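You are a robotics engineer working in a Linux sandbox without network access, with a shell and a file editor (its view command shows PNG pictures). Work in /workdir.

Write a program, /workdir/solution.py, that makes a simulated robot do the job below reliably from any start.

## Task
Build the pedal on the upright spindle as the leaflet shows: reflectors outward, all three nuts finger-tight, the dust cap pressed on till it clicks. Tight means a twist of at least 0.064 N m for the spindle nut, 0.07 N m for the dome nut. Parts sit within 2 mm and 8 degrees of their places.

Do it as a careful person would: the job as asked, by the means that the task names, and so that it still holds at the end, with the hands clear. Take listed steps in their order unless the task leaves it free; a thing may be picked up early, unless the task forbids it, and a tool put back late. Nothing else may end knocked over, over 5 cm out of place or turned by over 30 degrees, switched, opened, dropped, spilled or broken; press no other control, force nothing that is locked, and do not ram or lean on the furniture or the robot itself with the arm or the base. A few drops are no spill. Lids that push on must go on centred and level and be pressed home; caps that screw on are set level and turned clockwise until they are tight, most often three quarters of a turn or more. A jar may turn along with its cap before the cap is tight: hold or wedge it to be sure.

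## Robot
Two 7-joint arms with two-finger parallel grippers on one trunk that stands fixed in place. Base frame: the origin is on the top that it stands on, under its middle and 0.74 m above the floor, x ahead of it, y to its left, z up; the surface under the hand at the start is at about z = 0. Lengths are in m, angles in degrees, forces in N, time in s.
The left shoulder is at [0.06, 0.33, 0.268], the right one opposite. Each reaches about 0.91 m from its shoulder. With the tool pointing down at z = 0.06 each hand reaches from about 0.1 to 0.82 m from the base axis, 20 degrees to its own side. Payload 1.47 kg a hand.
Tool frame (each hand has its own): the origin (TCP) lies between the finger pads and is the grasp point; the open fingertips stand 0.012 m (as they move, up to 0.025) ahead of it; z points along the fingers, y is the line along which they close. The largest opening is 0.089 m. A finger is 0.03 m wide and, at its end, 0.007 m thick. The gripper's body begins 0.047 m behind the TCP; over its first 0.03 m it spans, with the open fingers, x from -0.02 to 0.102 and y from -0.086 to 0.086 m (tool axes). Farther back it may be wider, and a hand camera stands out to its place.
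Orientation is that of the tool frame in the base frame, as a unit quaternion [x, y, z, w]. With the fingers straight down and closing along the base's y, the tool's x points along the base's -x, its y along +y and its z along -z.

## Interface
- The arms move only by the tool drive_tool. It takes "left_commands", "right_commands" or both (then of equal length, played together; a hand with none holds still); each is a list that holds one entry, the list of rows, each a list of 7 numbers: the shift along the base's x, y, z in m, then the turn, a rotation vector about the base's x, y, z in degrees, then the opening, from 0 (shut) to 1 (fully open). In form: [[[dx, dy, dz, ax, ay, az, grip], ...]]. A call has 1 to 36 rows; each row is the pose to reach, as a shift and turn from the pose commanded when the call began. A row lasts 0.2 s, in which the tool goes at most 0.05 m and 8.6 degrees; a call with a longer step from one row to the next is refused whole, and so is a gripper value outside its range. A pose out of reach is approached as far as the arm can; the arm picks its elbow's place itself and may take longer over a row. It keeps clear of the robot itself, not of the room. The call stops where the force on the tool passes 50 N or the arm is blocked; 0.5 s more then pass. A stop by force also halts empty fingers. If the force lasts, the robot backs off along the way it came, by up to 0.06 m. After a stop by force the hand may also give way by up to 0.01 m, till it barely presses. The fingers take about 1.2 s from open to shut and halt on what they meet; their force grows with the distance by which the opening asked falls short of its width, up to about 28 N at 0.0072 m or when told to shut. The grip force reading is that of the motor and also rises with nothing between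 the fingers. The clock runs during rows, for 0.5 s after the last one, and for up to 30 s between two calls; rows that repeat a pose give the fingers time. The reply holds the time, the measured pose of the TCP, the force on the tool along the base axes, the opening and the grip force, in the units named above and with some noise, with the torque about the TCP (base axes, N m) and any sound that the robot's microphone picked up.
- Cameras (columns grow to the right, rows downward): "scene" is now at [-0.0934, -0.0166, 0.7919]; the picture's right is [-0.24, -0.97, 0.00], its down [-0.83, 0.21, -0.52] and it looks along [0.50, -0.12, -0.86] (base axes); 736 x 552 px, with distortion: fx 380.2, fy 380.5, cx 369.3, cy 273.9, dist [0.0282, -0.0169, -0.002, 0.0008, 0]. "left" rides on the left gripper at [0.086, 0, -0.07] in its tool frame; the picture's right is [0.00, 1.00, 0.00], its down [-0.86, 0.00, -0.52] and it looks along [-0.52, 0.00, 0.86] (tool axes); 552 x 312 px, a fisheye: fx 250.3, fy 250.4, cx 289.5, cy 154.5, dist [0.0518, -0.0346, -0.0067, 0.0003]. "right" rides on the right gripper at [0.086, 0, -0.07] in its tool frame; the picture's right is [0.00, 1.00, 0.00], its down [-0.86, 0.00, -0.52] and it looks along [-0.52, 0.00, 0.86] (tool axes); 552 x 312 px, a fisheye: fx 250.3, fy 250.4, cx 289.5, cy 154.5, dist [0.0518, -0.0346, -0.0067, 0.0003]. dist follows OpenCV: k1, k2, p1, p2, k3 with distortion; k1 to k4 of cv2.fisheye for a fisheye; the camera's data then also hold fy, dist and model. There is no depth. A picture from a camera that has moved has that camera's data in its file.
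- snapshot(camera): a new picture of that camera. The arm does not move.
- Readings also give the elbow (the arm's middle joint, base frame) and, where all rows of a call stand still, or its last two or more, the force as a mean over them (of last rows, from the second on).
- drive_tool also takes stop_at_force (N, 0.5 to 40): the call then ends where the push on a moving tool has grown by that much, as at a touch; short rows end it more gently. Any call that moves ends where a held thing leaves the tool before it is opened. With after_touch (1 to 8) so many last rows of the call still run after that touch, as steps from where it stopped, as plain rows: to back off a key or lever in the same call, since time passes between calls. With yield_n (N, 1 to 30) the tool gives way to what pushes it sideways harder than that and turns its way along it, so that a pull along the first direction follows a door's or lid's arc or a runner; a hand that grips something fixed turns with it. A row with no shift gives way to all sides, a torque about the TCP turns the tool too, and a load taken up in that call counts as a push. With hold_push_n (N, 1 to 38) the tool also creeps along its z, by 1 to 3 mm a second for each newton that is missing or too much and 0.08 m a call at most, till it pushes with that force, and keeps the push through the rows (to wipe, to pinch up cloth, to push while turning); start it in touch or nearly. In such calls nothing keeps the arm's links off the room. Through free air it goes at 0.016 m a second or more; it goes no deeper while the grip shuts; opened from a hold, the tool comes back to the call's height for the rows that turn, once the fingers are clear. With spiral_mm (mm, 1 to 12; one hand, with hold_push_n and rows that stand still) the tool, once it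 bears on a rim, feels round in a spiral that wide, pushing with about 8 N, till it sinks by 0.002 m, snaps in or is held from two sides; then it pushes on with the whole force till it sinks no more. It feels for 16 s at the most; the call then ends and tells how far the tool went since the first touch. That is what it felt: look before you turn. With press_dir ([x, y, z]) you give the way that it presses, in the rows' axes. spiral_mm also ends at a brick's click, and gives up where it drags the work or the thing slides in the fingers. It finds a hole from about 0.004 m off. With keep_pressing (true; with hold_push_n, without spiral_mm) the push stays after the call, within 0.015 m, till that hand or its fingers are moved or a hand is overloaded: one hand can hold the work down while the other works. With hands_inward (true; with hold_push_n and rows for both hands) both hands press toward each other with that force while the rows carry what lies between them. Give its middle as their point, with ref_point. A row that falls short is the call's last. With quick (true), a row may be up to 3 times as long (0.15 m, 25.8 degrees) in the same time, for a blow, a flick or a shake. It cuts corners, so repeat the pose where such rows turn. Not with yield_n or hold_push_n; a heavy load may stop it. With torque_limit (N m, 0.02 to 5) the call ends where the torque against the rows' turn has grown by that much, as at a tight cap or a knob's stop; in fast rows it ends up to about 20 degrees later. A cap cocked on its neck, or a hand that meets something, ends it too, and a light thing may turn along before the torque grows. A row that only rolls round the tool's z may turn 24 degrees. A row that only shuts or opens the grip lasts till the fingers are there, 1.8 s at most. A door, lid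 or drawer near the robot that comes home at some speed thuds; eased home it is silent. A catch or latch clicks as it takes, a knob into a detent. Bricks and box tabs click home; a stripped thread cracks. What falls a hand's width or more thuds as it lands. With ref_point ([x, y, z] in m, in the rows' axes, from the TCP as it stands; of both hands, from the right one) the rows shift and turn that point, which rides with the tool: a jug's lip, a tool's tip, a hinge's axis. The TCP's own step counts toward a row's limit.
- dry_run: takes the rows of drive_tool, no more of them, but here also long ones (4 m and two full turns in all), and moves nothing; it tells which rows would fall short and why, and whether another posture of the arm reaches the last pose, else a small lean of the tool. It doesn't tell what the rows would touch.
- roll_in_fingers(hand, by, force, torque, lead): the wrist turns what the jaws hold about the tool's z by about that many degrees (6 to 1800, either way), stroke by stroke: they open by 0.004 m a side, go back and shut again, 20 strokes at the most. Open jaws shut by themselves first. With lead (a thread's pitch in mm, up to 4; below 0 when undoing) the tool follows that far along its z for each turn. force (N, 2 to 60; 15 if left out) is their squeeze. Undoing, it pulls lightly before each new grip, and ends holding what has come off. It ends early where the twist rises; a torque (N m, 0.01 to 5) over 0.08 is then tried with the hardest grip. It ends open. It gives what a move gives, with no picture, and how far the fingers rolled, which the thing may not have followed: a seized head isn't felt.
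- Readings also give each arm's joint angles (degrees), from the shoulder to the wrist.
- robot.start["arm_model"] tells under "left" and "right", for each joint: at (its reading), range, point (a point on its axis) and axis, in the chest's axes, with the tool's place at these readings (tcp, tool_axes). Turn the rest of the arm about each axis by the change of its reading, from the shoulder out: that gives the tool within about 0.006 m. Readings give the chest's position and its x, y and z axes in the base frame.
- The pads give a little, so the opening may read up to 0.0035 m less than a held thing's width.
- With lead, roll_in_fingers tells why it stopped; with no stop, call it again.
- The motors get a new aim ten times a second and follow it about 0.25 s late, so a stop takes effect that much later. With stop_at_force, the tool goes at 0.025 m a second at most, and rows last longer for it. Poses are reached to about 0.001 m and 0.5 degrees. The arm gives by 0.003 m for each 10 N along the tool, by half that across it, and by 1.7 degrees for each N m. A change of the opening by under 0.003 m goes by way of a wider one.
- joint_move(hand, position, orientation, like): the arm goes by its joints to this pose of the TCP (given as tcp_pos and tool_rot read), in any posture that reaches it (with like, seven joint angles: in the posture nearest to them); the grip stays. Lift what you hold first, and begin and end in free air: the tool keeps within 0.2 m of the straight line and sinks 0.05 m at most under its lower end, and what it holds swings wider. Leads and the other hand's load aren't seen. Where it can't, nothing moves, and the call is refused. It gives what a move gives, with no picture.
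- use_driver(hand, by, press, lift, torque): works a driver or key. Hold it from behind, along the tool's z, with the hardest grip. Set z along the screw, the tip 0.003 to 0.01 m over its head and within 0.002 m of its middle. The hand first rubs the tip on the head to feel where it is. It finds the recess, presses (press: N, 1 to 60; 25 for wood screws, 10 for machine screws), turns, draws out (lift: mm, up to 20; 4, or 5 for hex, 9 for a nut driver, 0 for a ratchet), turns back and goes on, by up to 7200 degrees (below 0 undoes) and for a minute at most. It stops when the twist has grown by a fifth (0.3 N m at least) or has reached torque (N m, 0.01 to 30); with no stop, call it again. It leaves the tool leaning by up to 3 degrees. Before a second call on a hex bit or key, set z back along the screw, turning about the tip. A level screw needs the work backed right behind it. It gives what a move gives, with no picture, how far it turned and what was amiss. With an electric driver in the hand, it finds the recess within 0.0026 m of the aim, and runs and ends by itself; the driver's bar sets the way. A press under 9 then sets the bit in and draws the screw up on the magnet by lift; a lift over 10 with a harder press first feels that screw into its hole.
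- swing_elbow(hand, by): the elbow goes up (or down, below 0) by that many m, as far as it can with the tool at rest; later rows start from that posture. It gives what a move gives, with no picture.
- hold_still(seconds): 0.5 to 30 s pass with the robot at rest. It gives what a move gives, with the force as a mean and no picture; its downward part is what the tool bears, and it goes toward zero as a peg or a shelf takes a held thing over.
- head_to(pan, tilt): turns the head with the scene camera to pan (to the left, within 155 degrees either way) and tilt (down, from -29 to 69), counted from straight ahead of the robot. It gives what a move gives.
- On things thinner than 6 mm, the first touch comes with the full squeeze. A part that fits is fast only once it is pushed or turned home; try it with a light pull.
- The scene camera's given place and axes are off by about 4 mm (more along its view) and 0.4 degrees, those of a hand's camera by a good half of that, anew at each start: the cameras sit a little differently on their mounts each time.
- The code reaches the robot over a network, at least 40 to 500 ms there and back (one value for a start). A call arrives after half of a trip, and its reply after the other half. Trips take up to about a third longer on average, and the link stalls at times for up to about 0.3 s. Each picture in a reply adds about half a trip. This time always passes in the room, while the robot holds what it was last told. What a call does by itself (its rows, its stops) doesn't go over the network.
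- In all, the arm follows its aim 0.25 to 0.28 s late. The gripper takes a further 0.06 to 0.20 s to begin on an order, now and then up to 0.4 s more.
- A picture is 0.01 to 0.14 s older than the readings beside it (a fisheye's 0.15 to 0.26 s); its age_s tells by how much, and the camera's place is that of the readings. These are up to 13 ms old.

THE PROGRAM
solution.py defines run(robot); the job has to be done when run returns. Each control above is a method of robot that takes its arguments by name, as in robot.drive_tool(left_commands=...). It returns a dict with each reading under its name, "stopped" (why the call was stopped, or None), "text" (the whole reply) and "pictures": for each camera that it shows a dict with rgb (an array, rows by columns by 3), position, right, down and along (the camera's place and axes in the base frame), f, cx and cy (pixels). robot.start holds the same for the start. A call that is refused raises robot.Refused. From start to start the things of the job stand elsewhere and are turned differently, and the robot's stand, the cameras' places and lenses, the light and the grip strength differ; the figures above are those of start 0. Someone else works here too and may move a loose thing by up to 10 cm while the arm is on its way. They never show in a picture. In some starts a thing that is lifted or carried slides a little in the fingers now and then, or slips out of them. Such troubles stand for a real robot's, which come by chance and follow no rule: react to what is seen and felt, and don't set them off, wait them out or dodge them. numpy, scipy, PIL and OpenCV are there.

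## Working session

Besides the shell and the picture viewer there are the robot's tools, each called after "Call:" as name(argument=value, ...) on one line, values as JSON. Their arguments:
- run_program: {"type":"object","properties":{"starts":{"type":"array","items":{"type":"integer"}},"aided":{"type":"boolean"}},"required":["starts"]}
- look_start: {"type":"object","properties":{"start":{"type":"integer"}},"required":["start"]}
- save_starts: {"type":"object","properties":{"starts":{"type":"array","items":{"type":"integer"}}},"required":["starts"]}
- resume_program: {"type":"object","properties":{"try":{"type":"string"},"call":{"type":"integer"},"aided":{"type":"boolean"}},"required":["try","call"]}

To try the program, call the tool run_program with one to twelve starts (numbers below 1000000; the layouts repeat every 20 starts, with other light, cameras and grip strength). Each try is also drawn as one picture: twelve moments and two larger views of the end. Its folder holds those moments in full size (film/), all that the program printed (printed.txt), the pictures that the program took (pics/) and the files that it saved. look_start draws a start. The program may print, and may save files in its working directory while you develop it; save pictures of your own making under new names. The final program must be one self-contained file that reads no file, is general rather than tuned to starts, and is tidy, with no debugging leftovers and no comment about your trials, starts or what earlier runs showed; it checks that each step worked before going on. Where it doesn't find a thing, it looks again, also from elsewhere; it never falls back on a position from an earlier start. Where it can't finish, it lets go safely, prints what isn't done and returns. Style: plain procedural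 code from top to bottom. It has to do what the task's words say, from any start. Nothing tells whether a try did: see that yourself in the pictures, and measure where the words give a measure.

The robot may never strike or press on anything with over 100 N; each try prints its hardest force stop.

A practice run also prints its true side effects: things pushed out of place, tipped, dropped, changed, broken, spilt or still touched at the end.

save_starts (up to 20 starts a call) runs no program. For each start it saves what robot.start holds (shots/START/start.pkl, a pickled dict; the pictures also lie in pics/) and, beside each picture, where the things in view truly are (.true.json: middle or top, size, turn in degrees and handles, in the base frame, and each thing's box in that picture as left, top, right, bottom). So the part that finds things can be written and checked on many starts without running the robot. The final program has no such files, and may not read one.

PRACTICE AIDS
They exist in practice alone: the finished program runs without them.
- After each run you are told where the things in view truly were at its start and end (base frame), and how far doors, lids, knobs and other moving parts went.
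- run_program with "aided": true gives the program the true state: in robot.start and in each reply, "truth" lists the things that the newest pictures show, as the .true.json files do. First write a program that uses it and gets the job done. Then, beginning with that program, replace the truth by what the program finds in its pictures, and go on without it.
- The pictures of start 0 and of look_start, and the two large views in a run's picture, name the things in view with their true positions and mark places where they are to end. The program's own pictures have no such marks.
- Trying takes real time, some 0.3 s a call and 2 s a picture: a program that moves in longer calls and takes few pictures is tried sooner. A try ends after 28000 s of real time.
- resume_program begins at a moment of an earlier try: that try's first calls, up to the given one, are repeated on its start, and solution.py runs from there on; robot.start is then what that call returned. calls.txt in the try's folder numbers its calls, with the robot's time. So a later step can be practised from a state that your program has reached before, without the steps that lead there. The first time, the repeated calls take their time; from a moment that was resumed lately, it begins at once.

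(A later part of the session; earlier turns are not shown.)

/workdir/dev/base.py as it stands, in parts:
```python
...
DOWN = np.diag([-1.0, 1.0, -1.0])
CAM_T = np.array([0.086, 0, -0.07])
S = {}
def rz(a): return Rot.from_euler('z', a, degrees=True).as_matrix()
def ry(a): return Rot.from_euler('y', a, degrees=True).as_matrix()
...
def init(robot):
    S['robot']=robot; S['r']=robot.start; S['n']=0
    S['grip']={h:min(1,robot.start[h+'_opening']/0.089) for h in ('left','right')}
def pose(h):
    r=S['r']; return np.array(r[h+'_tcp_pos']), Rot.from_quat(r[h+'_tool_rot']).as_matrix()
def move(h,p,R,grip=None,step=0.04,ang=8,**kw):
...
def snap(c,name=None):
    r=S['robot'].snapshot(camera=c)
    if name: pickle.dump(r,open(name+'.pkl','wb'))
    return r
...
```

View /workdir/runs/002_start0/film.png

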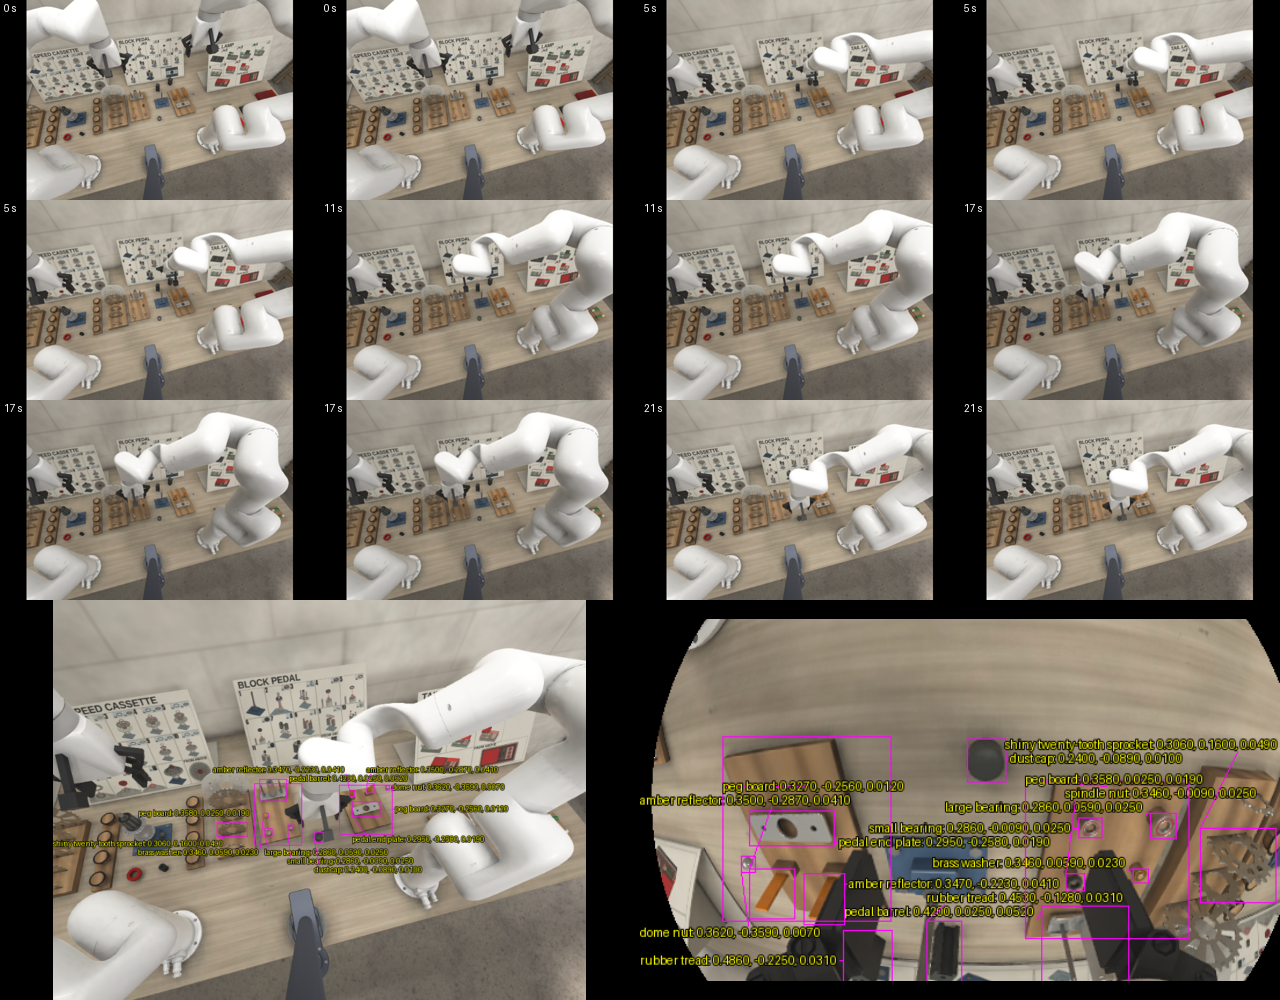

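```bash
cd /workdir; cat > dev/mont.py <<'EOF'
import sys,numpy as np
from PIL import Image,ImageDraw
# mont.py out cols scale rot files...
out,cols,sc,rot=sys.argv[1],int(sys.argv[2]),float(sys.argv[3]),int(sys.argv[4])
ims=[]
for f in sys.argv[5:]:
    im=Image.open(f).convert('RGB')
    if rot: im=im.rotate(180)
    im=im.resize((int(im.width*sc),int(im.height*sc)),Image.LANCZOS)
    ImageDraw.Draw(im).text((2,2),f.split('/')[-1],fill=(255,255,0))
    ims.append(im)
w=max(i.width for i in ims);h=max(i.height for i in ims)
M=Image.new('RGB',(w*cols,h*((len(ims)+cols-1)//cols)))
for k,i in enumerate(ims): M.paste(i,(w*(k%cols),h*(k//cols)))
M.save(out)
EOF
P=runs/002_start0/pics; python3 dev/mont.py pics/a.png 2 1.6 1 $P/0{03,06,08,10,12,15}_right.png;  python3 dev/mont.py pics/b.png 2 1.6 1 $P/0{18,21,23,25}_right.png
```

```text
(no output)
```

View /workdir/pics/a.png

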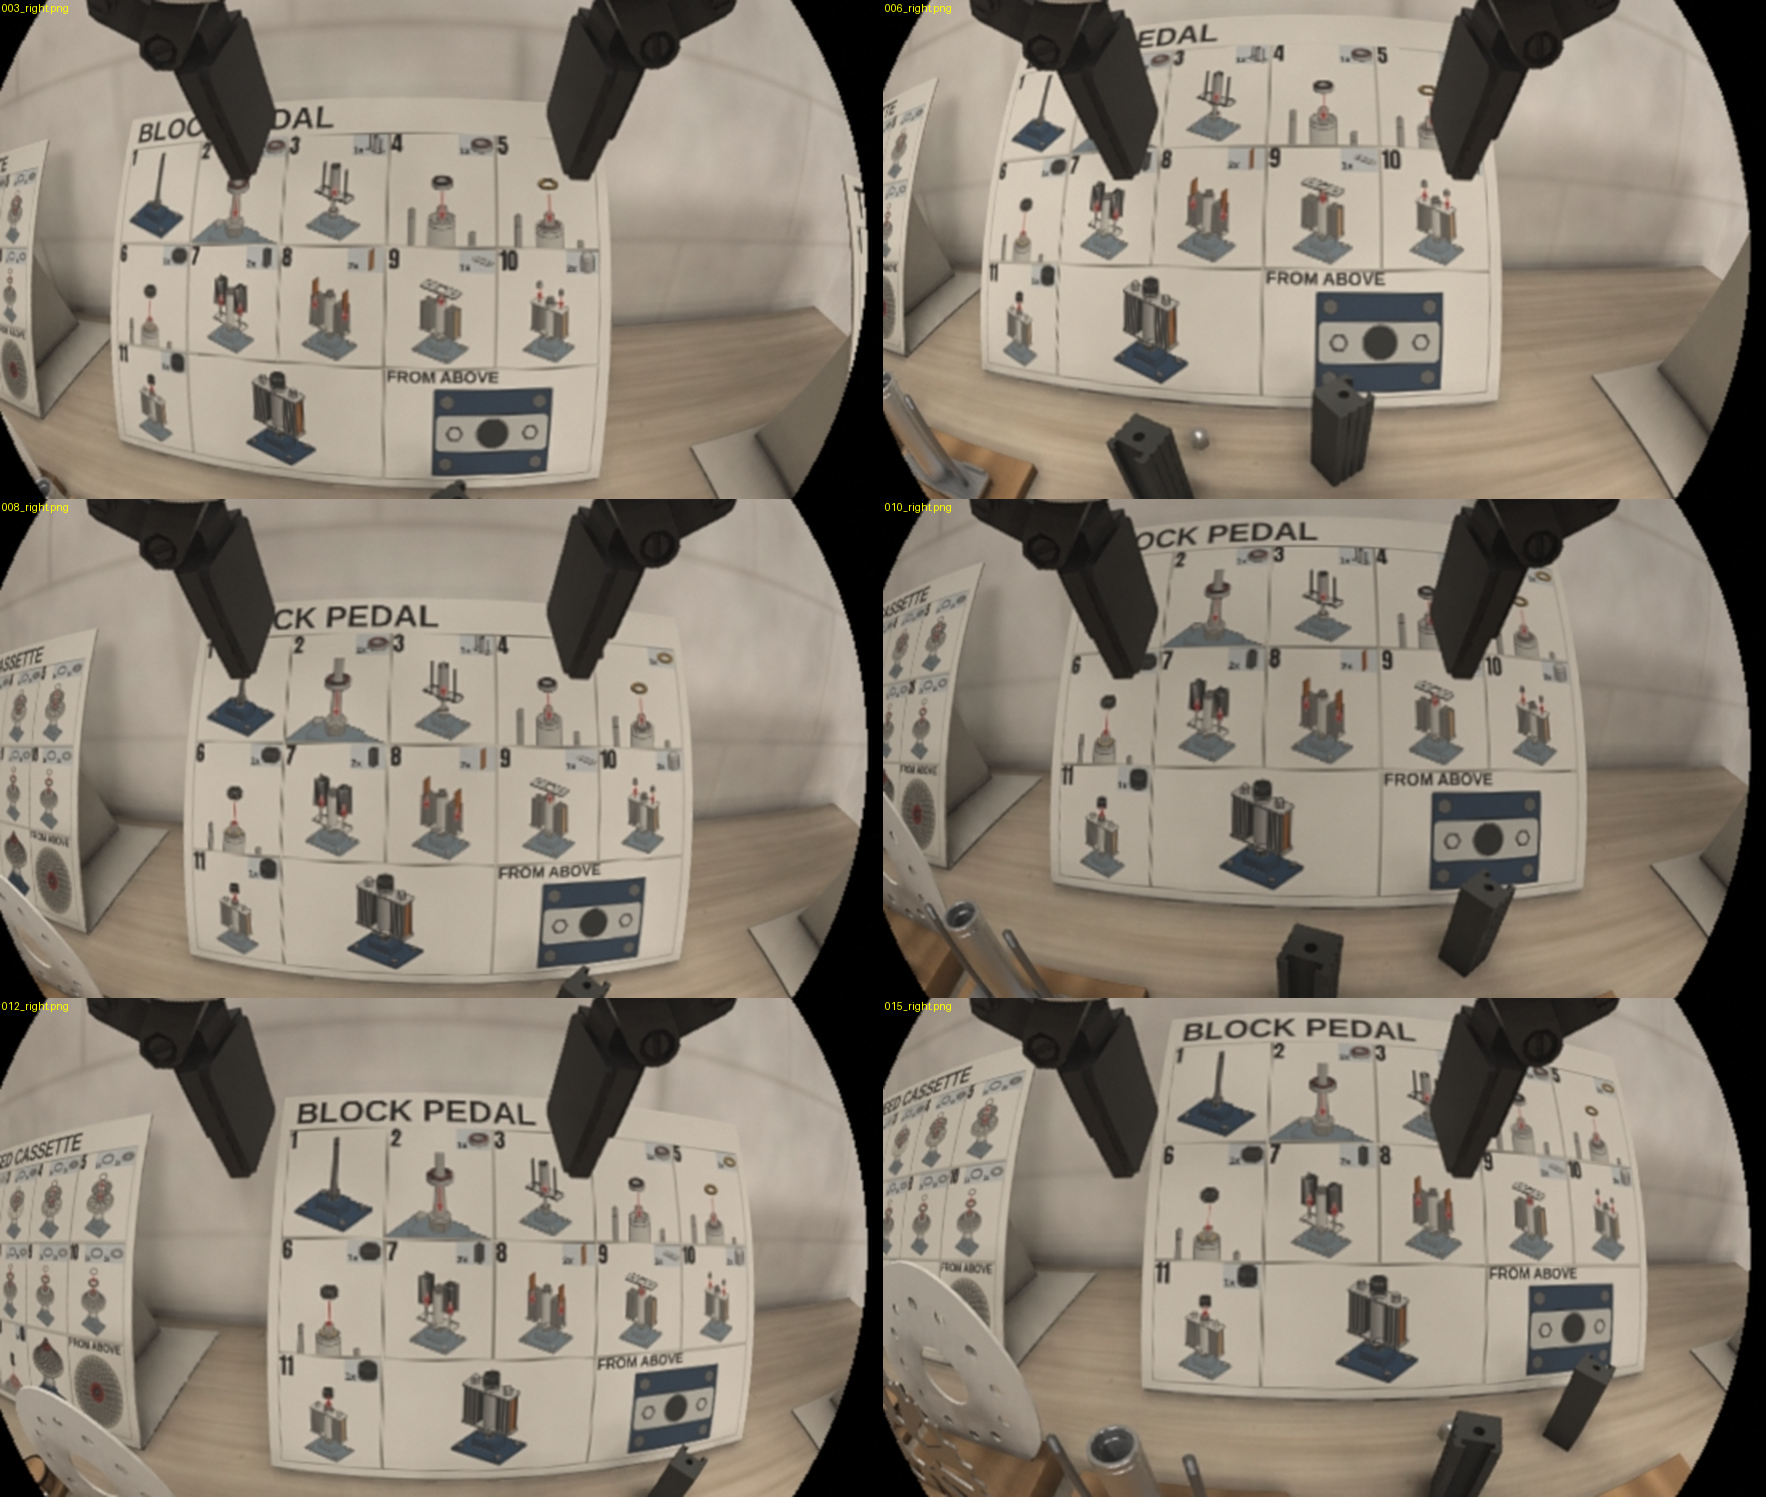

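View /workdir/pics/b.png

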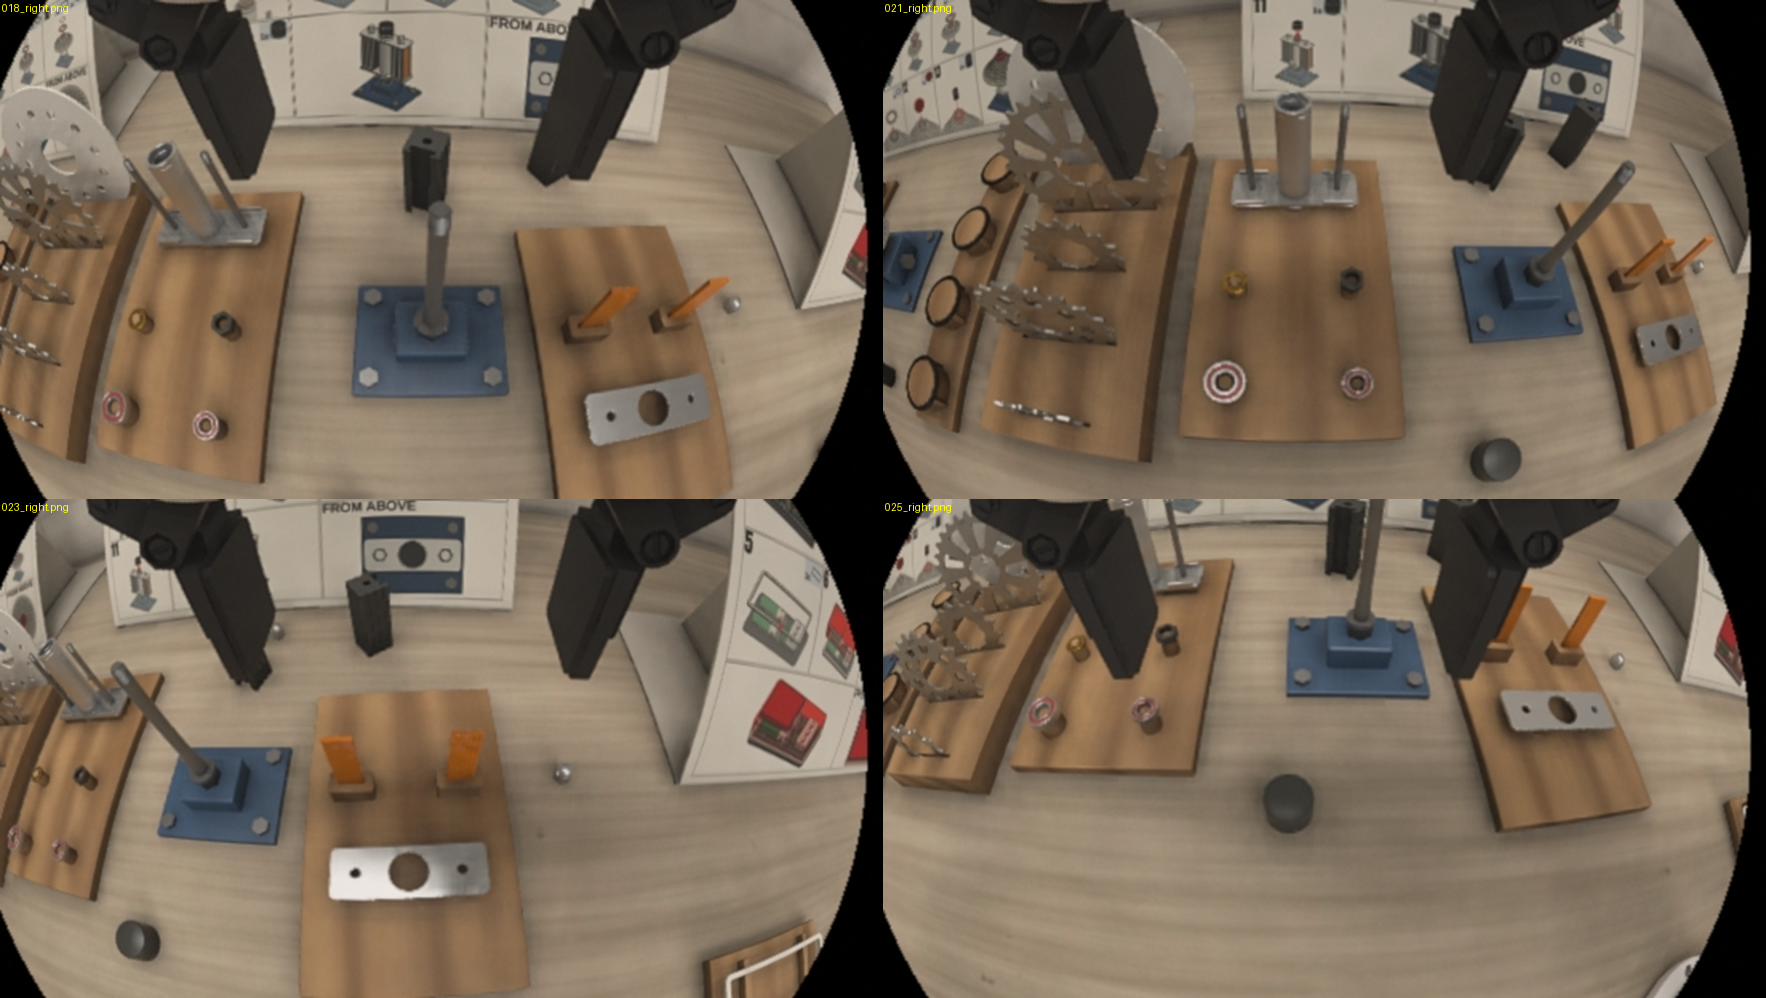

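```bash
cd /workdir; cat > dev/e2.py <<'EOF'
def look(h,target,dist,yaw=0,tilt=0,off=0,name=None):
    R=rz(yaw)@ry(-tilt)@DOWN
    a=np.radians(31.2-off)
    along=R@np.array([-np.sin(a),0,np.cos(a)])
    c=np.array(target)-dist*along
    p=c-R@CAM_T
    p0,R0=pose(h)
    move(h,[p0[0],p0[1],max(0.2,p0[2])],R0)
    move(h,[p[0],p[1],max(0.2,p[2])],R)
    move(h,p,R,step=0.02)
    move(h,p,R)
    snap(h,name)
def run(robot):
    init(robot)
    r=move('left',[0.3,0.3,0.35],DOWN)
    move('right',[0.4,-0.1,0.3],DOWN)
    h='right'
    look(h,[0.453,-0.128,0.062],0.05,0,0,15,'t1')
    look(h,[0.486,-0.225,0.062],0.05,0,0,15,'t2')
    look(h,[0.42,0.025,0.093],0.05,0,0,15,'b1')
    look(h,[0.42,0.025,0.06],0.10,0,20,10,'b2')
    look(h,[0.37,-0.125,0.12],0.06,0,0,15,'s1')
    look(h,[0.37,-0.125,0.07],0.13,0,30,10,'s2')
    look(h,[0.347,-0.223,0.07],0.06,0,0,15,'r1')
    look(h,[0.295,-0.258,0.02],0.10,0,0,15,'p1')
    look(h,[0.286,0.025,0.025],0.095,0,0,20,'k1')
    look(h,[0.24,-0.089,0.01],0.10,0,0,0,'c1')
    look(h,[0.362,-0.359,0.007],0.10,0,0,0,'d1')
EOF
cat dev/base.py dev/e2.py > solution.py
```

```text
(no output)
```

Call:
run_program(starts=[0], aided=true)

```text
start 0: the program ran to its end; ended at 78 s after 57 calls; force stops 0; side effects: none; picture: runs/003_start0/film.png
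truly, at the start (base frame, m): large bearing middle [0.286, 0.059, 0.025], turned -90.0 degrees; pedal barrel middle [0.42, 0.025, 0.052], turned -90.0 degrees; small bearing middle [0.286, -0.009, 0.025], turned -90.0 degrees; brass washer middle [0.346, 0.059, 0.023], turned -90.0 degrees; pedal end plate middle [0.295, -0.258, 0.019], turned -87.0 degrees; rubber tread middle [0.486, -0.225, 0.031], turned -55.0 degrees; amber reflector middle [0.35, -0.287, 0.041], turned 3.0 degrees; rubber tread middle [0.453, -0.128, 0.031], turned 159.0 degrees; amber reflector middle [0.347, -0.223, 0.041], turned 3.0 degrees; spindle nut middle [0.346, -0.009, 0.025], turned -90.0 degrees; dust cap middle [0.24, -0.089, 0.01], turned 60.0 degrees; dome nut middle [0.362, -0.359, 0.007], turned 98.0 degrees; dome nut middle [0.501, -0.139, 0.007], turned -40.0 degrees; spoke guard middle [0.451, 0.16, 0.077], turned -90.0 degrees; shiny twenty-eight-tooth sprocket middle [0.403, 0.16, 0.065], turned -90.0 degrees; shiny sixteen-tooth sprocket middle [0.354, 0.16, 0.041], turned -90.0 degrees
truly, at the end (base frame, m): large bearing middle [0.286, 0.059, 0.025], turned -90.0 degrees; pedal barrel middle [0.42, 0.025, 0.052], turned -90.0 degrees; small bearing middle [0.286, -0.009, 0.025], turned -90.0 degrees; brass washer middle [0.346, 0.059, 0.023], turned -90.0 degrees; pedal end plate middle [0.295, -0.258, 0.019], turned -87.0 degrees; rubber tread middle [0.486, -0.225, 0.031], turned -55.0 degrees; amber reflector middle [0.35, -0.287, 0.041], turned 3.0 degrees; rubber tread middle [0.453, -0.128, 0.031], turned 159.0 degrees; amber reflector middle [0.347, -0.223, 0.041], turned 3.0 degrees; spindle nut middle [0.346, -0.009, 0.025], turned -90.0 degrees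; dust cap middle [0.24, -0.089, 0.01], turned 60.0 degrees; dome nut middle [0.362, -0.359, 0.007], turned 98.0 degrees; dome nut middle [0.501, -0.139, 0.007], turned -40.0 degrees; peg board middle [0.327, -0.256, 0.012], turned -87.0 degrees; white seal middle [0.184, -0.505, 0.019], turned -90.0 degrees; ribbed board middle [0.148, -0.505, 0.009], turned -90.0 degrees
ght [ 0.378 -0.125  0.134] -> [0.3783, -0.1219, 0.1349] None [29.5, -19.4, 6.4, 160.8, -48.3, 20.3, -101.0]
move right [ 0.378 -0.125  0.134] -> [0.3783, -0.1256, 0.134] None [28.9, -19.8, 5.9, 161.5, -49.0, 19.2, -100.9]
move right [ 0.378 -0.126  0.2  ] -> [0.3781, -0.1249, 0.1998] None [37.9, -30.4, 1.0, 158.6, -35.2, 32.0, -114.2]
move right [ 0.416 -0.223  0.2  ] -> [0.4159, -0.2245, 0.2007] None [45.0, -19.3, -26.8, 139.0, -9.9, 58.7, -155.3]
move right [ 0.416 -0.223  0.058] -> [0.4166, -0.2252, 0.0576] None [46.4, 0.8, -29.9, 148.8, 0.8, 30.7, -164.2]
move right [ 0.416 -0.223  0.058] -> [0.4164, -0.2218, 0.0572] None [46.6, 0.9, -29.6, 148.7, 0.9, 30.6, -163.8]
move right [ 0.416 -0.222  0.2  ] -> [0.4178, -0.2225, 0.2011] None [44.2, -18.4, -25.7, 138.4, -9.3, 58.8, -155.6]
move right [ 0.353 -0.258  0.2  ] -> [0.3522, -0.2562, 0.1987] None [40.9, -35.3, -24.1, 150.8, -15.7, 63.0, -151.9]
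move right [ 0.353 -0.258  0.046] -> [0.3532, -0.2575, 0.0468] None [44.6, -10.9, -33.7, 162.5, -12.9, 27.4, -156.9]
move right [ 0.353 -0.258  0.046] -> [0.353, -0.2574, 0.0459] None [44.3, -10.9, -33.4, 162.9, -13.6, 26.5, -156.2]
move right [ 0.353 -0.257  0.2  ] -> [0.3541, -0.2604, 0.2] None [40.5, -35.7, -24.6, 150.7, -16.0, 63.0, -152.5]
move right [0.354 0.025 0.2  ] -> [0.3523, 0.0271, 0.2] None [57.3, 0.3, -6.7, 121.3, 0.2, 58.7, -129.7]
move right [0.354 0.025 0.048] -> [0.3537, 0.0247, 0.0476] None [58.5, 15.7, -8.0, 130.7, 3.8, 33.6, -132.1]
move right [0.354 0.025 0.048] -> [0.3541, 0.0256, 0.0485] None [58.4, 15.7, -7.9, 130.5, 3.7, 33.8, -132.4]
move right [0.354 0.026 0.2  ] -> [0.3515, 0.0249, 0.2001] None [57.5, -0.4, -6.8, 122.2, -0.1, 58.0, -129.5]
move right [ 0.274 -0.089  0.2  ] -> [0.2779, -0.0888, 0.1986] None [57.0, -26.9, -8.5, 147.1, -4.2, 59.8, -128.7]
move right [ 0.274 -0.089  0.026] -> [0.2717, -0.089, 0.0264] None [57.9, -1.4, -9.3, 159.6, -0.9, 21.8, -130.3]
move right [ 0.274 -0.089  0.026] -> [0.275, -0.0884, 0.0264] None [57.7, -1.1, -9.5, 159.1, -0.7, 21.8, -130.8]
move right [ 0.275 -0.088  0.2  ] -> [0.2745, -0.0889, 0.1977] None [56.0, -27.6, -7.1, 148.0, -3.9, 59.3, -128.0]
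move right [ 0.396 -0.359  0.2  ] -> [0.3979, -0.3592, 0.2021] None [39.5, -31.2, -40.1, 143.4, -22.0, 63.6, -166.4]
move right [ 0.396 -0.359  0.023] -> [0.3937, -0.3595, 0.0227] None [99.1, -6.4, -107.4, 156.4, -15.5, 22.5, -173.9]
move right [ 0.396 -0.359  0.023] -> [0.3968, -0.3583, 0.0227] None [101.7, -7.1, -109.8, 155.7, -18.2, 22.9, -171.4]
```

```bash
cd /workdir; ls runs/003_start0 runs/003_start0/*/ | head -70; head -32 runs/003_start0/printed.txt; cat > dev/crop.py <<'EOF'
import sys,pickle,numpy as np
from PIL import Image,ImageDraw
# crop.py out cols scale x0 y0 x1 y1 files
out,cols,sc=sys.argv[1],int(sys.argv[2]),float(sys.argv[3])
box=tuple(map(int,sys.argv[4:8]))
ims=[]
for f in sys.argv[8:]:
    if f.endswith('pkl'):
        r=pickle.load(open(f,'rb')); im=Image.fromarray(list(r['pictures'].values())[0]['rgb'])
    else: im=Image.open(f).convert('RGB')
    im=im.crop(box)
    a=np.asarray(im)/255.; im=Image.fromarray((a**0.65*255).astype('uint8'))
    im=im.resize((int(im.width*sc),int(im.height*sc)),Image.BICUBIC).rotate(180)
    ImageDraw.Draw(im).text((2,2),f.split('/')[-1],fill=(255,255,0))
    ims.append(im)
w=max(i.width for i in ims);h=max(i.height for i in ims)
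M=Image.new('RGB',(w*cols,h*((len(ims)+cols-1)//cols)))
for k,i in enumerate(ims): M.paste(i,(w*(k%cols),h*(k//cols)))
M.save(out)
EOF

```

```text
runs/003_start0:
b1.pkl
b2.pkl
c1.pkl
calls.txt
d1.pkl
film
film.png
k1.pkl
p1.pkl
pics
printed.txt
r1.pkl
s1.pkl
s2.pkl
solution.py
t1.pkl
t2.pkl

runs/003_start0/film/:
00_0s.png
01_7s.png
02_17s.png
03_23s.png
04_30s.png
05_36s.png
06_48s.png
07_54s.png
08_60s.png
09_65s.png
10_77s.png
11_78s.png

runs/003_start0/pics/:
000_left.json
000_left.png
000_right.json
000_right.png
000_scene.json
000_scene.png
008_right.json
008_right.png
014_right.json
014_right.png
021_right.json
021_right.png
027_right.json
027_right.png
033_right.json
033_right.png
039_right.json
039_right.png
045_right.json
045_right.png
051_right.json
051_right.png
057_right.json
057_right.png
064_right.json
064_right.png
070_right.json
070_right.png
move left [0.3  0.3  0.35] -> [0.2985, 0.2998, 0.351] None [38.8, -49.9, -18.0, 133.7, -13.7, 94.6, -154.1]
move right [ 0.4 -0.1  0.3] -> [0.4008, -0.0993, 0.3008] None [93.2, -22.2, -50.2, 118.2, -17.4, 77.1, -130.9]
move right [ 0.401 -0.099  0.301] -> [0.4008, -0.0996, 0.3009] None [93.2, -22.4, -50.1, 118.2, -17.4, 77.0, -130.9]
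move right [ 0.525 -0.128  0.2  ] -> [0.5255, -0.1289, 0.1993] None [83.9, 19.8, -66.9, 110.4, 20.4, 63.3, -171.5]
move right [ 0.525 -0.128  0.04 ] -> [0.5233, -0.1278, 0.0401] None [54.8, 27.4, -32.0, 119.4, 22.5, 39.3, -171.8]
move right [ 0.525 -0.128  0.04 ] -> [0.525, -0.1281, 0.0404] None [54.5, 27.6, -32.0, 119.0, 22.6, 39.5, -172.0]
move right [ 0.525 -0.128  0.2  ] -> [0.526, -0.1292, 0.1998] None [57.5, 10.2, -36.2, 111.6, 7.0, 59.9, -161.9]
move right [ 0.558 -0.225  0.2  ] -> [0.5585, -0.2245, 0.1991] None [48.2, 11.6, -38.7, 110.4, 8.2, 61.0, -173.7]
move right [ 0.558 -0.225  0.04 ] -> [0.5563, -0.2235, 0.0423] None [28.3, 24.2, -16.6, 119.7, 11.3, 37.5, -175.9]
move right [ 0.558 -0.225  0.04 ] -> [0.5563, -0.224, 0.042] None [26.2, 24.0, -14.5, 119.8, 10.0, 37.2, -175.1]
move right [ 0.556 -0.224  0.2  ] -> [0.5592, -0.2249, 0.196] None [26.4, 9.7, -15.4, 110.9, 2.9, 59.7, -170.1]
move right [0.492 0.025 0.2  ] -> [0.492, 0.0234, 0.2011] None [44.6, 18.2, -6.1, 98.2, 2.0, 63.8, -142.0]
move right [0.492 0.025 0.071] -> [0.4926, 0.025, 0.0702] None [44.6, 28.3, -5.9, 106.2, 4.2, 45.6, -143.8]
move right [0.492 0.025 0.071] -> [0.4916, 0.0251, 0.0714] None [44.7, 28.1, -5.9, 106.4, 4.2, 45.7, -143.3]
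move right [0.492 0.025 0.2  ] -> [0.492, 0.0253, 0.2013] None [43.7, 18.3, -4.9, 98.0, 1.9, 63.7, -141.7]
move right [0.459 0.025 0.2  ] -> [0.458, 0.0261, 0.1992] None [51.7, 5.4, -5.6, 120.1, -20.7, 42.7, -119.7]
move right [0.459 0.025 0.099] -> [0.46, 0.024, 0.0976] None [54.0, 15.6, -9.9, 125.7, -25.9, 26.8, -113.2]
move right [0.459 0.025 0.099] -> [0.4589, 0.0251, 0.0993] None [53.9, 15.3, -9.7, 125.7, -25.8, 26.9, -113.7]
move right [0.459 0.025 0.2  ] -> [0.4562, 0.0242, 0.2006] None [52.7, 4.5, -6.7, 121.3, -20.8, 41.8, -120.3]
move right [ 0.439 -0.125  0.2  ] -> [0.4411, -0.1233, 0.2005] None [42.8, -5.0, -14.0, 127.1, -1.6, 58.0, -150.1]
move right [ 0.439 -0.125  0.108] -> [0.4393, -0.1263, 0.1063] None [41.8, 3.4, -13.6, 135.1, 1.4, 41.7, -152.7]
move right [ 0.439 -0.125  0.108] -> [0.4388, -0.124, 0.1075] None [42.0, 3.2, -13.4, 135.1, 1.0, 41.6, -152.3]
move right [ 0.439 -0.124  0.2  ] -> [0.4393, -0.1259, 0.2007] None [41.3, -5.9, -12.6, 128.1, -1.6, 57.4, -150.5]
move right [ 0.378 -0.125  0.2  ] -> [0.3777, -0.1254, 0.1982] None [38.1, -30.0, 0.9, 158.2, -34.5, 32.8, -114.9]
move right [ 0.378 -0.125  0.134] -> [0.3783, -0.1219, 0.1349] None [29.5, -19.4, 6.4, 160.8, -48.3, 20.3, -101.0]
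move right [ 0.378 -0.125  0.134] -> [0.3783, -0.1256, 0.134] None [28.9, -19.8, 5.9, 161.5, -49.0, 19.2, -100.9]
move right [ 0.378 -0.126  0.2  ] -> [0.3781, -0.1249, 0.1998] None [37.9, -30.4, 1.0, 158.6, -35.2, 32.0, -114.2]
move right [ 0.416 -0.223  0.2  ] -> [0.4159, -0.2245, 0.2007] None [45.0, -19.3, -26.8, 139.0, -9.9, 58.7, -155.3]
move right [ 0.416 -0.223  0.058] -> [0.4166, -0.2252, 0.0576] None [46.4, 0.8, -29.9, 148.8, 0.8, 30.7, -164.2]
move right [ 0.416 -0.223  0.058] -> [0.4164, -0.2218, 0.0572] None [46.6, 0.9, -29.6, 148.7, 0.9, 30.6, -163.8]
move right [ 0.416 -0.222  0.2  ] -> [0.4178, -0.2225, 0.2011] None [44.2, -18.4, -25.7, 138.4, -9.3, 58.8, -155.6]
move right [ 0.353 -0.258  0.2  ] -> [0.3522, -0.2562, 0.1987] None [40.9, -35.3, -24.1, 150.8, -15.7, 63.0, -151.9]
```

```bash
cd /workdir; R=runs/003_start0; python3 dev/crop.py pics/a.png 3 3 190 0 390 200 $R/{t1,t2,b1,s1,r1,p1}.pkl;  python3 dev/crop.py pics/b.png 2 2.6 120 0 460 240 $R/{b2,s2,k1,c1}.pkl
```

```text
(no output)
```

View /workdir/pics/a.png

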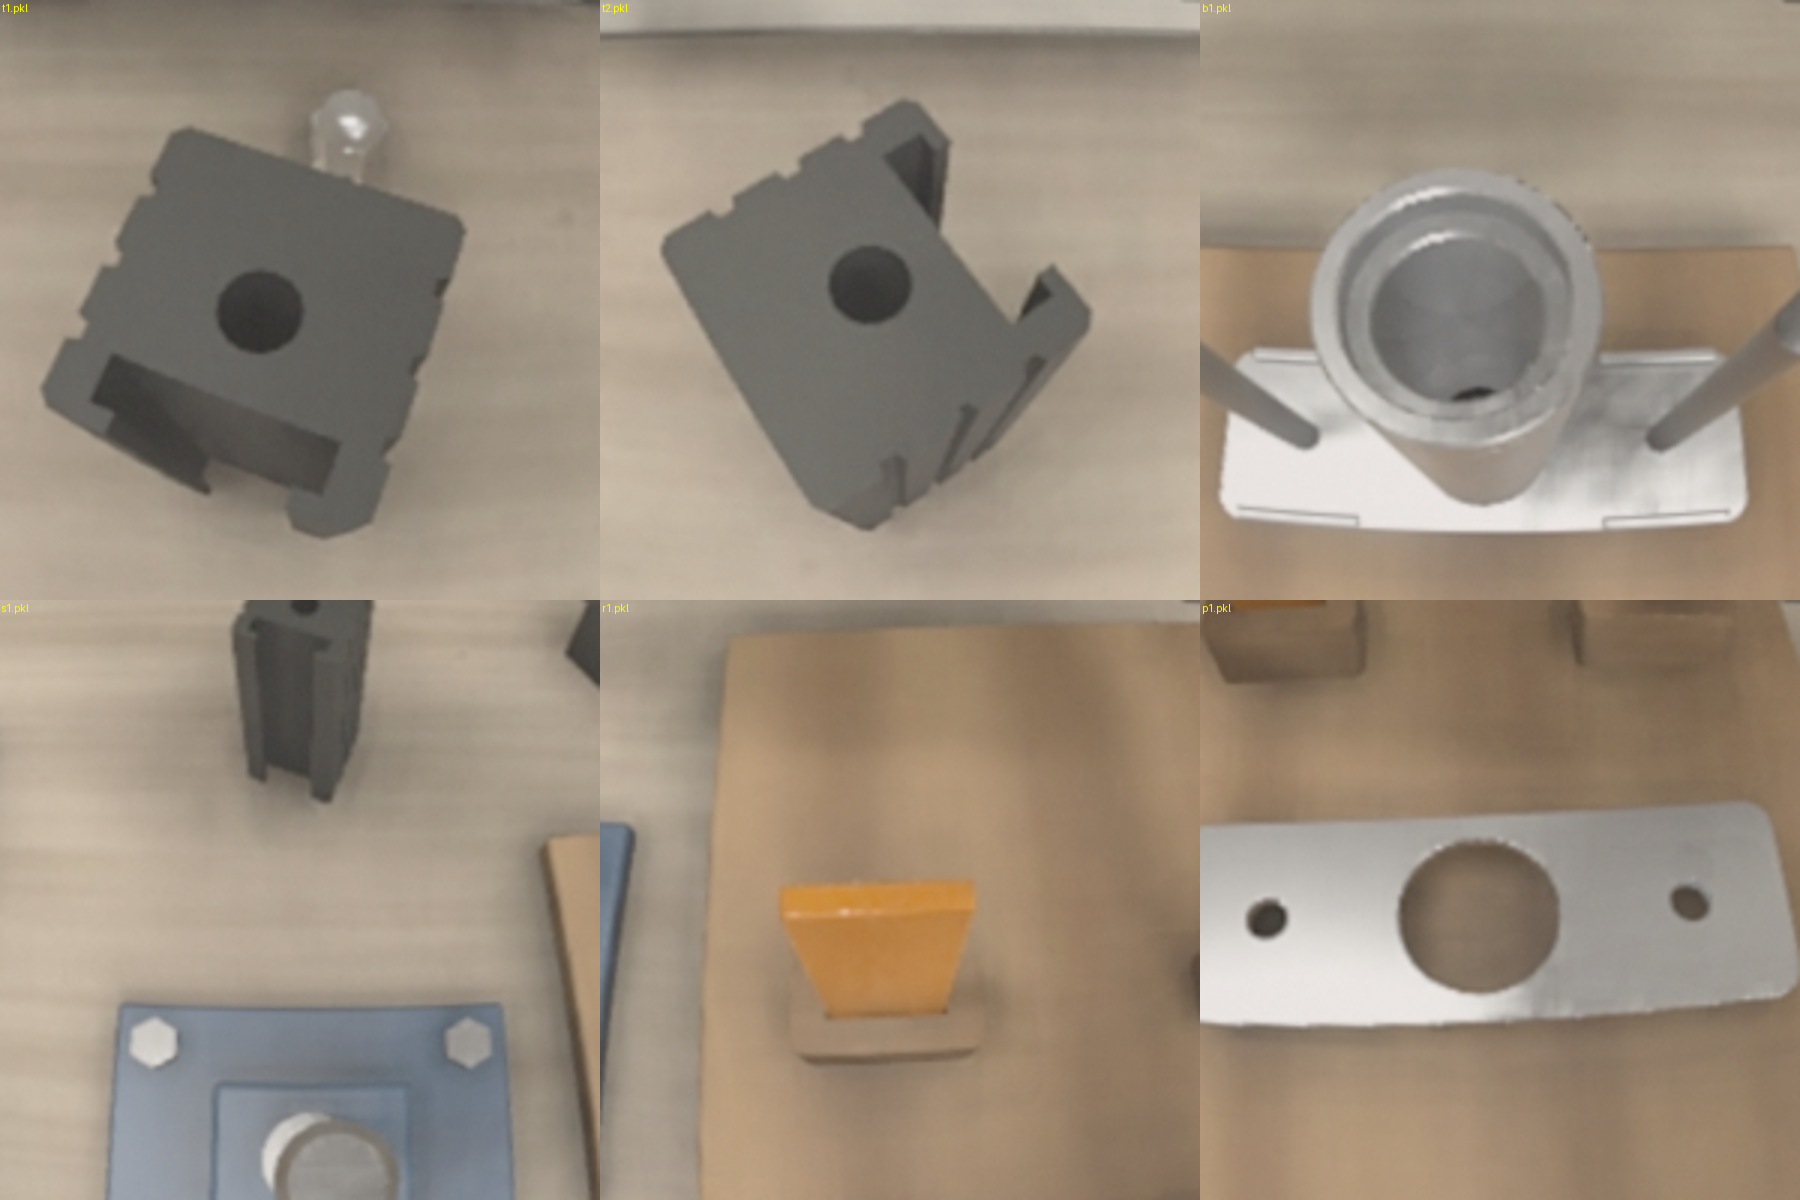

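View /workdir/pics/b.png

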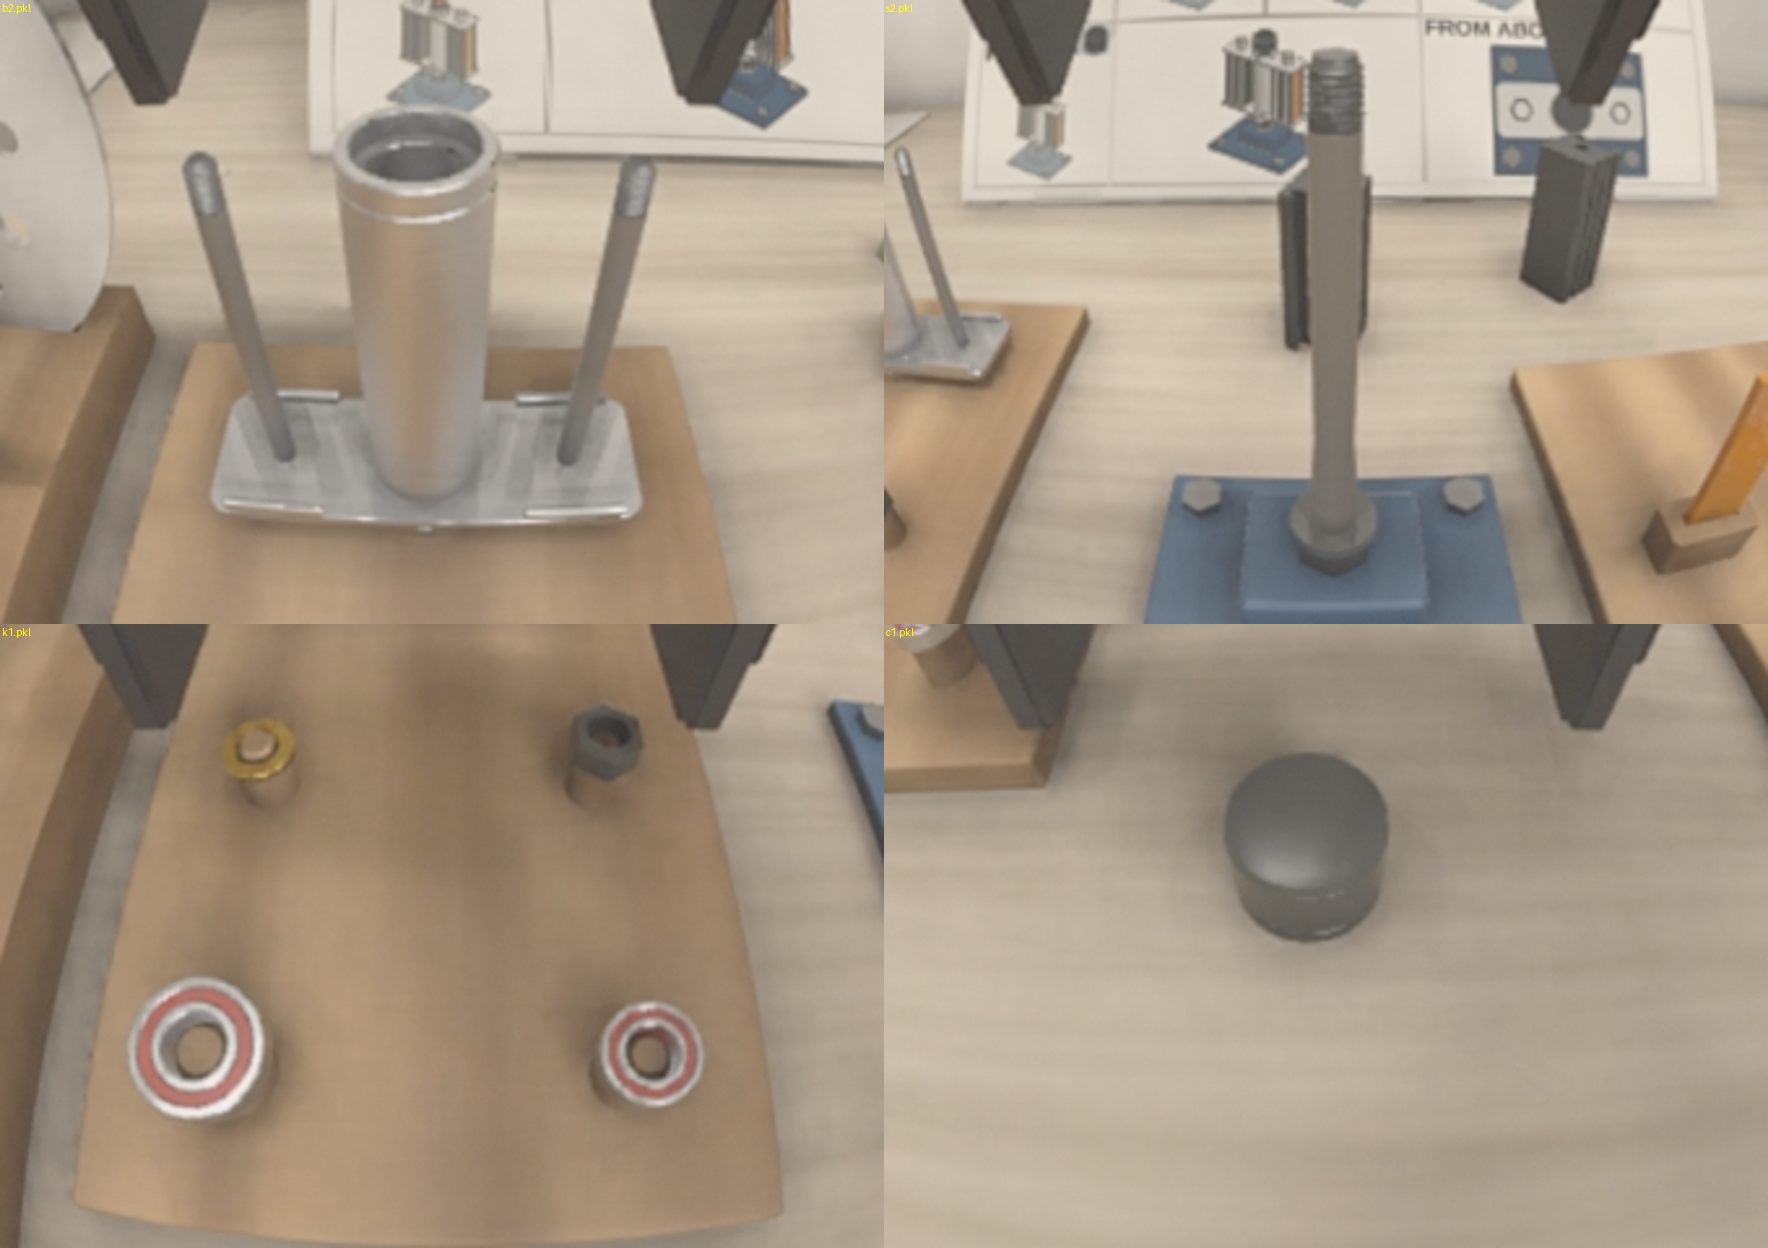

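```bash
cd /workdir; cat > dev/e3.py <<'EOF'
def run(robot):
    init(robot)
    h='right'
    c,Rc=pose(h); c=c.copy()
    def go(d,n=1,hold=0,g=1,rv=(0,0,0),**kw):
        nonlocal c,Rc
        d=np.array(d,float); rv=np.array(rv,float)
        rows=[[*map(float,d*k/n),*map(float,rv*k/n),g] for k in range(1,n+1)]
        rows+=[rows[-1]]*hold
        r=robot.drive_tool(right_commands=[rows],**kw); S['r']=r
        c=c+d; Rc=Rot.from_rotvec(rv,degrees=True).as_matrix()@Rc
        p,R=pose(h)
        print('d',np.round(d*1000,1),'t',r['time_s'],'err',np.round((p-c)*1000,1),np.round(Rot.from_matrix(R@Rc.T).as_rotvec(degrees=True),2),'F',r[h+'_ft_force'],r[h+'_wrist_torque'],'o',r[h+'_opening'],r[h+'_gripper_force'],r['stopped'])
        return r
    r=move('left',[0.3,0.3,0.35],DOWN)
    go([0,0,0]);go([0,0,0])
    r=go([0.02,0.17,-0.18],6)
    print(r['text'])
    go([0,0,0]);go([0,0,0]);r=go([0,0,0],hold=4)
    print(r['text'])
    for ax in range(3):
        for s in (0.2,0.2,0.2,0.5,0.5,-0.2,-0.2,-0.2,-0.5,-0.5,1,-1):
            d=np.zeros(3);d[ax]=s/1000;go(d)
    for k in range(3):
        go([0,0,0.03],2);go([0,0,0]);go([0,0,-0.03],2);go([0,0,0])
    go([0,0,-0.02],10); go([0,0,0.02],10)
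    go([0,0,0],4,rv=(0,0,30));go([0,0,0]);go([0,0,0],4,rv=(0,0,-30));go([0,0,0])
    for g in (0.5,0.3,0.2,0.19,0.1,0.0):
        go([0,0,0],g=g); 
        if g in (0.3,0.1,0): snap(h,'g%d'%(g*100))
    r=robot.hold_still(seconds=1); print(r['text'])
    r=robot.dry_run(right_commands=[[[-0.25,-0.3,-0.18,0,0,0,1]]]); print(r['text'], r.keys())
    r=robot.dry_run(right_commands=[[[-0.35,-0.08,-0.18,0,0,0,1]]]); print(r['text'])
EOF
cat dev/base.py dev/e3.py > solution.py
```

```text
(no output)
```

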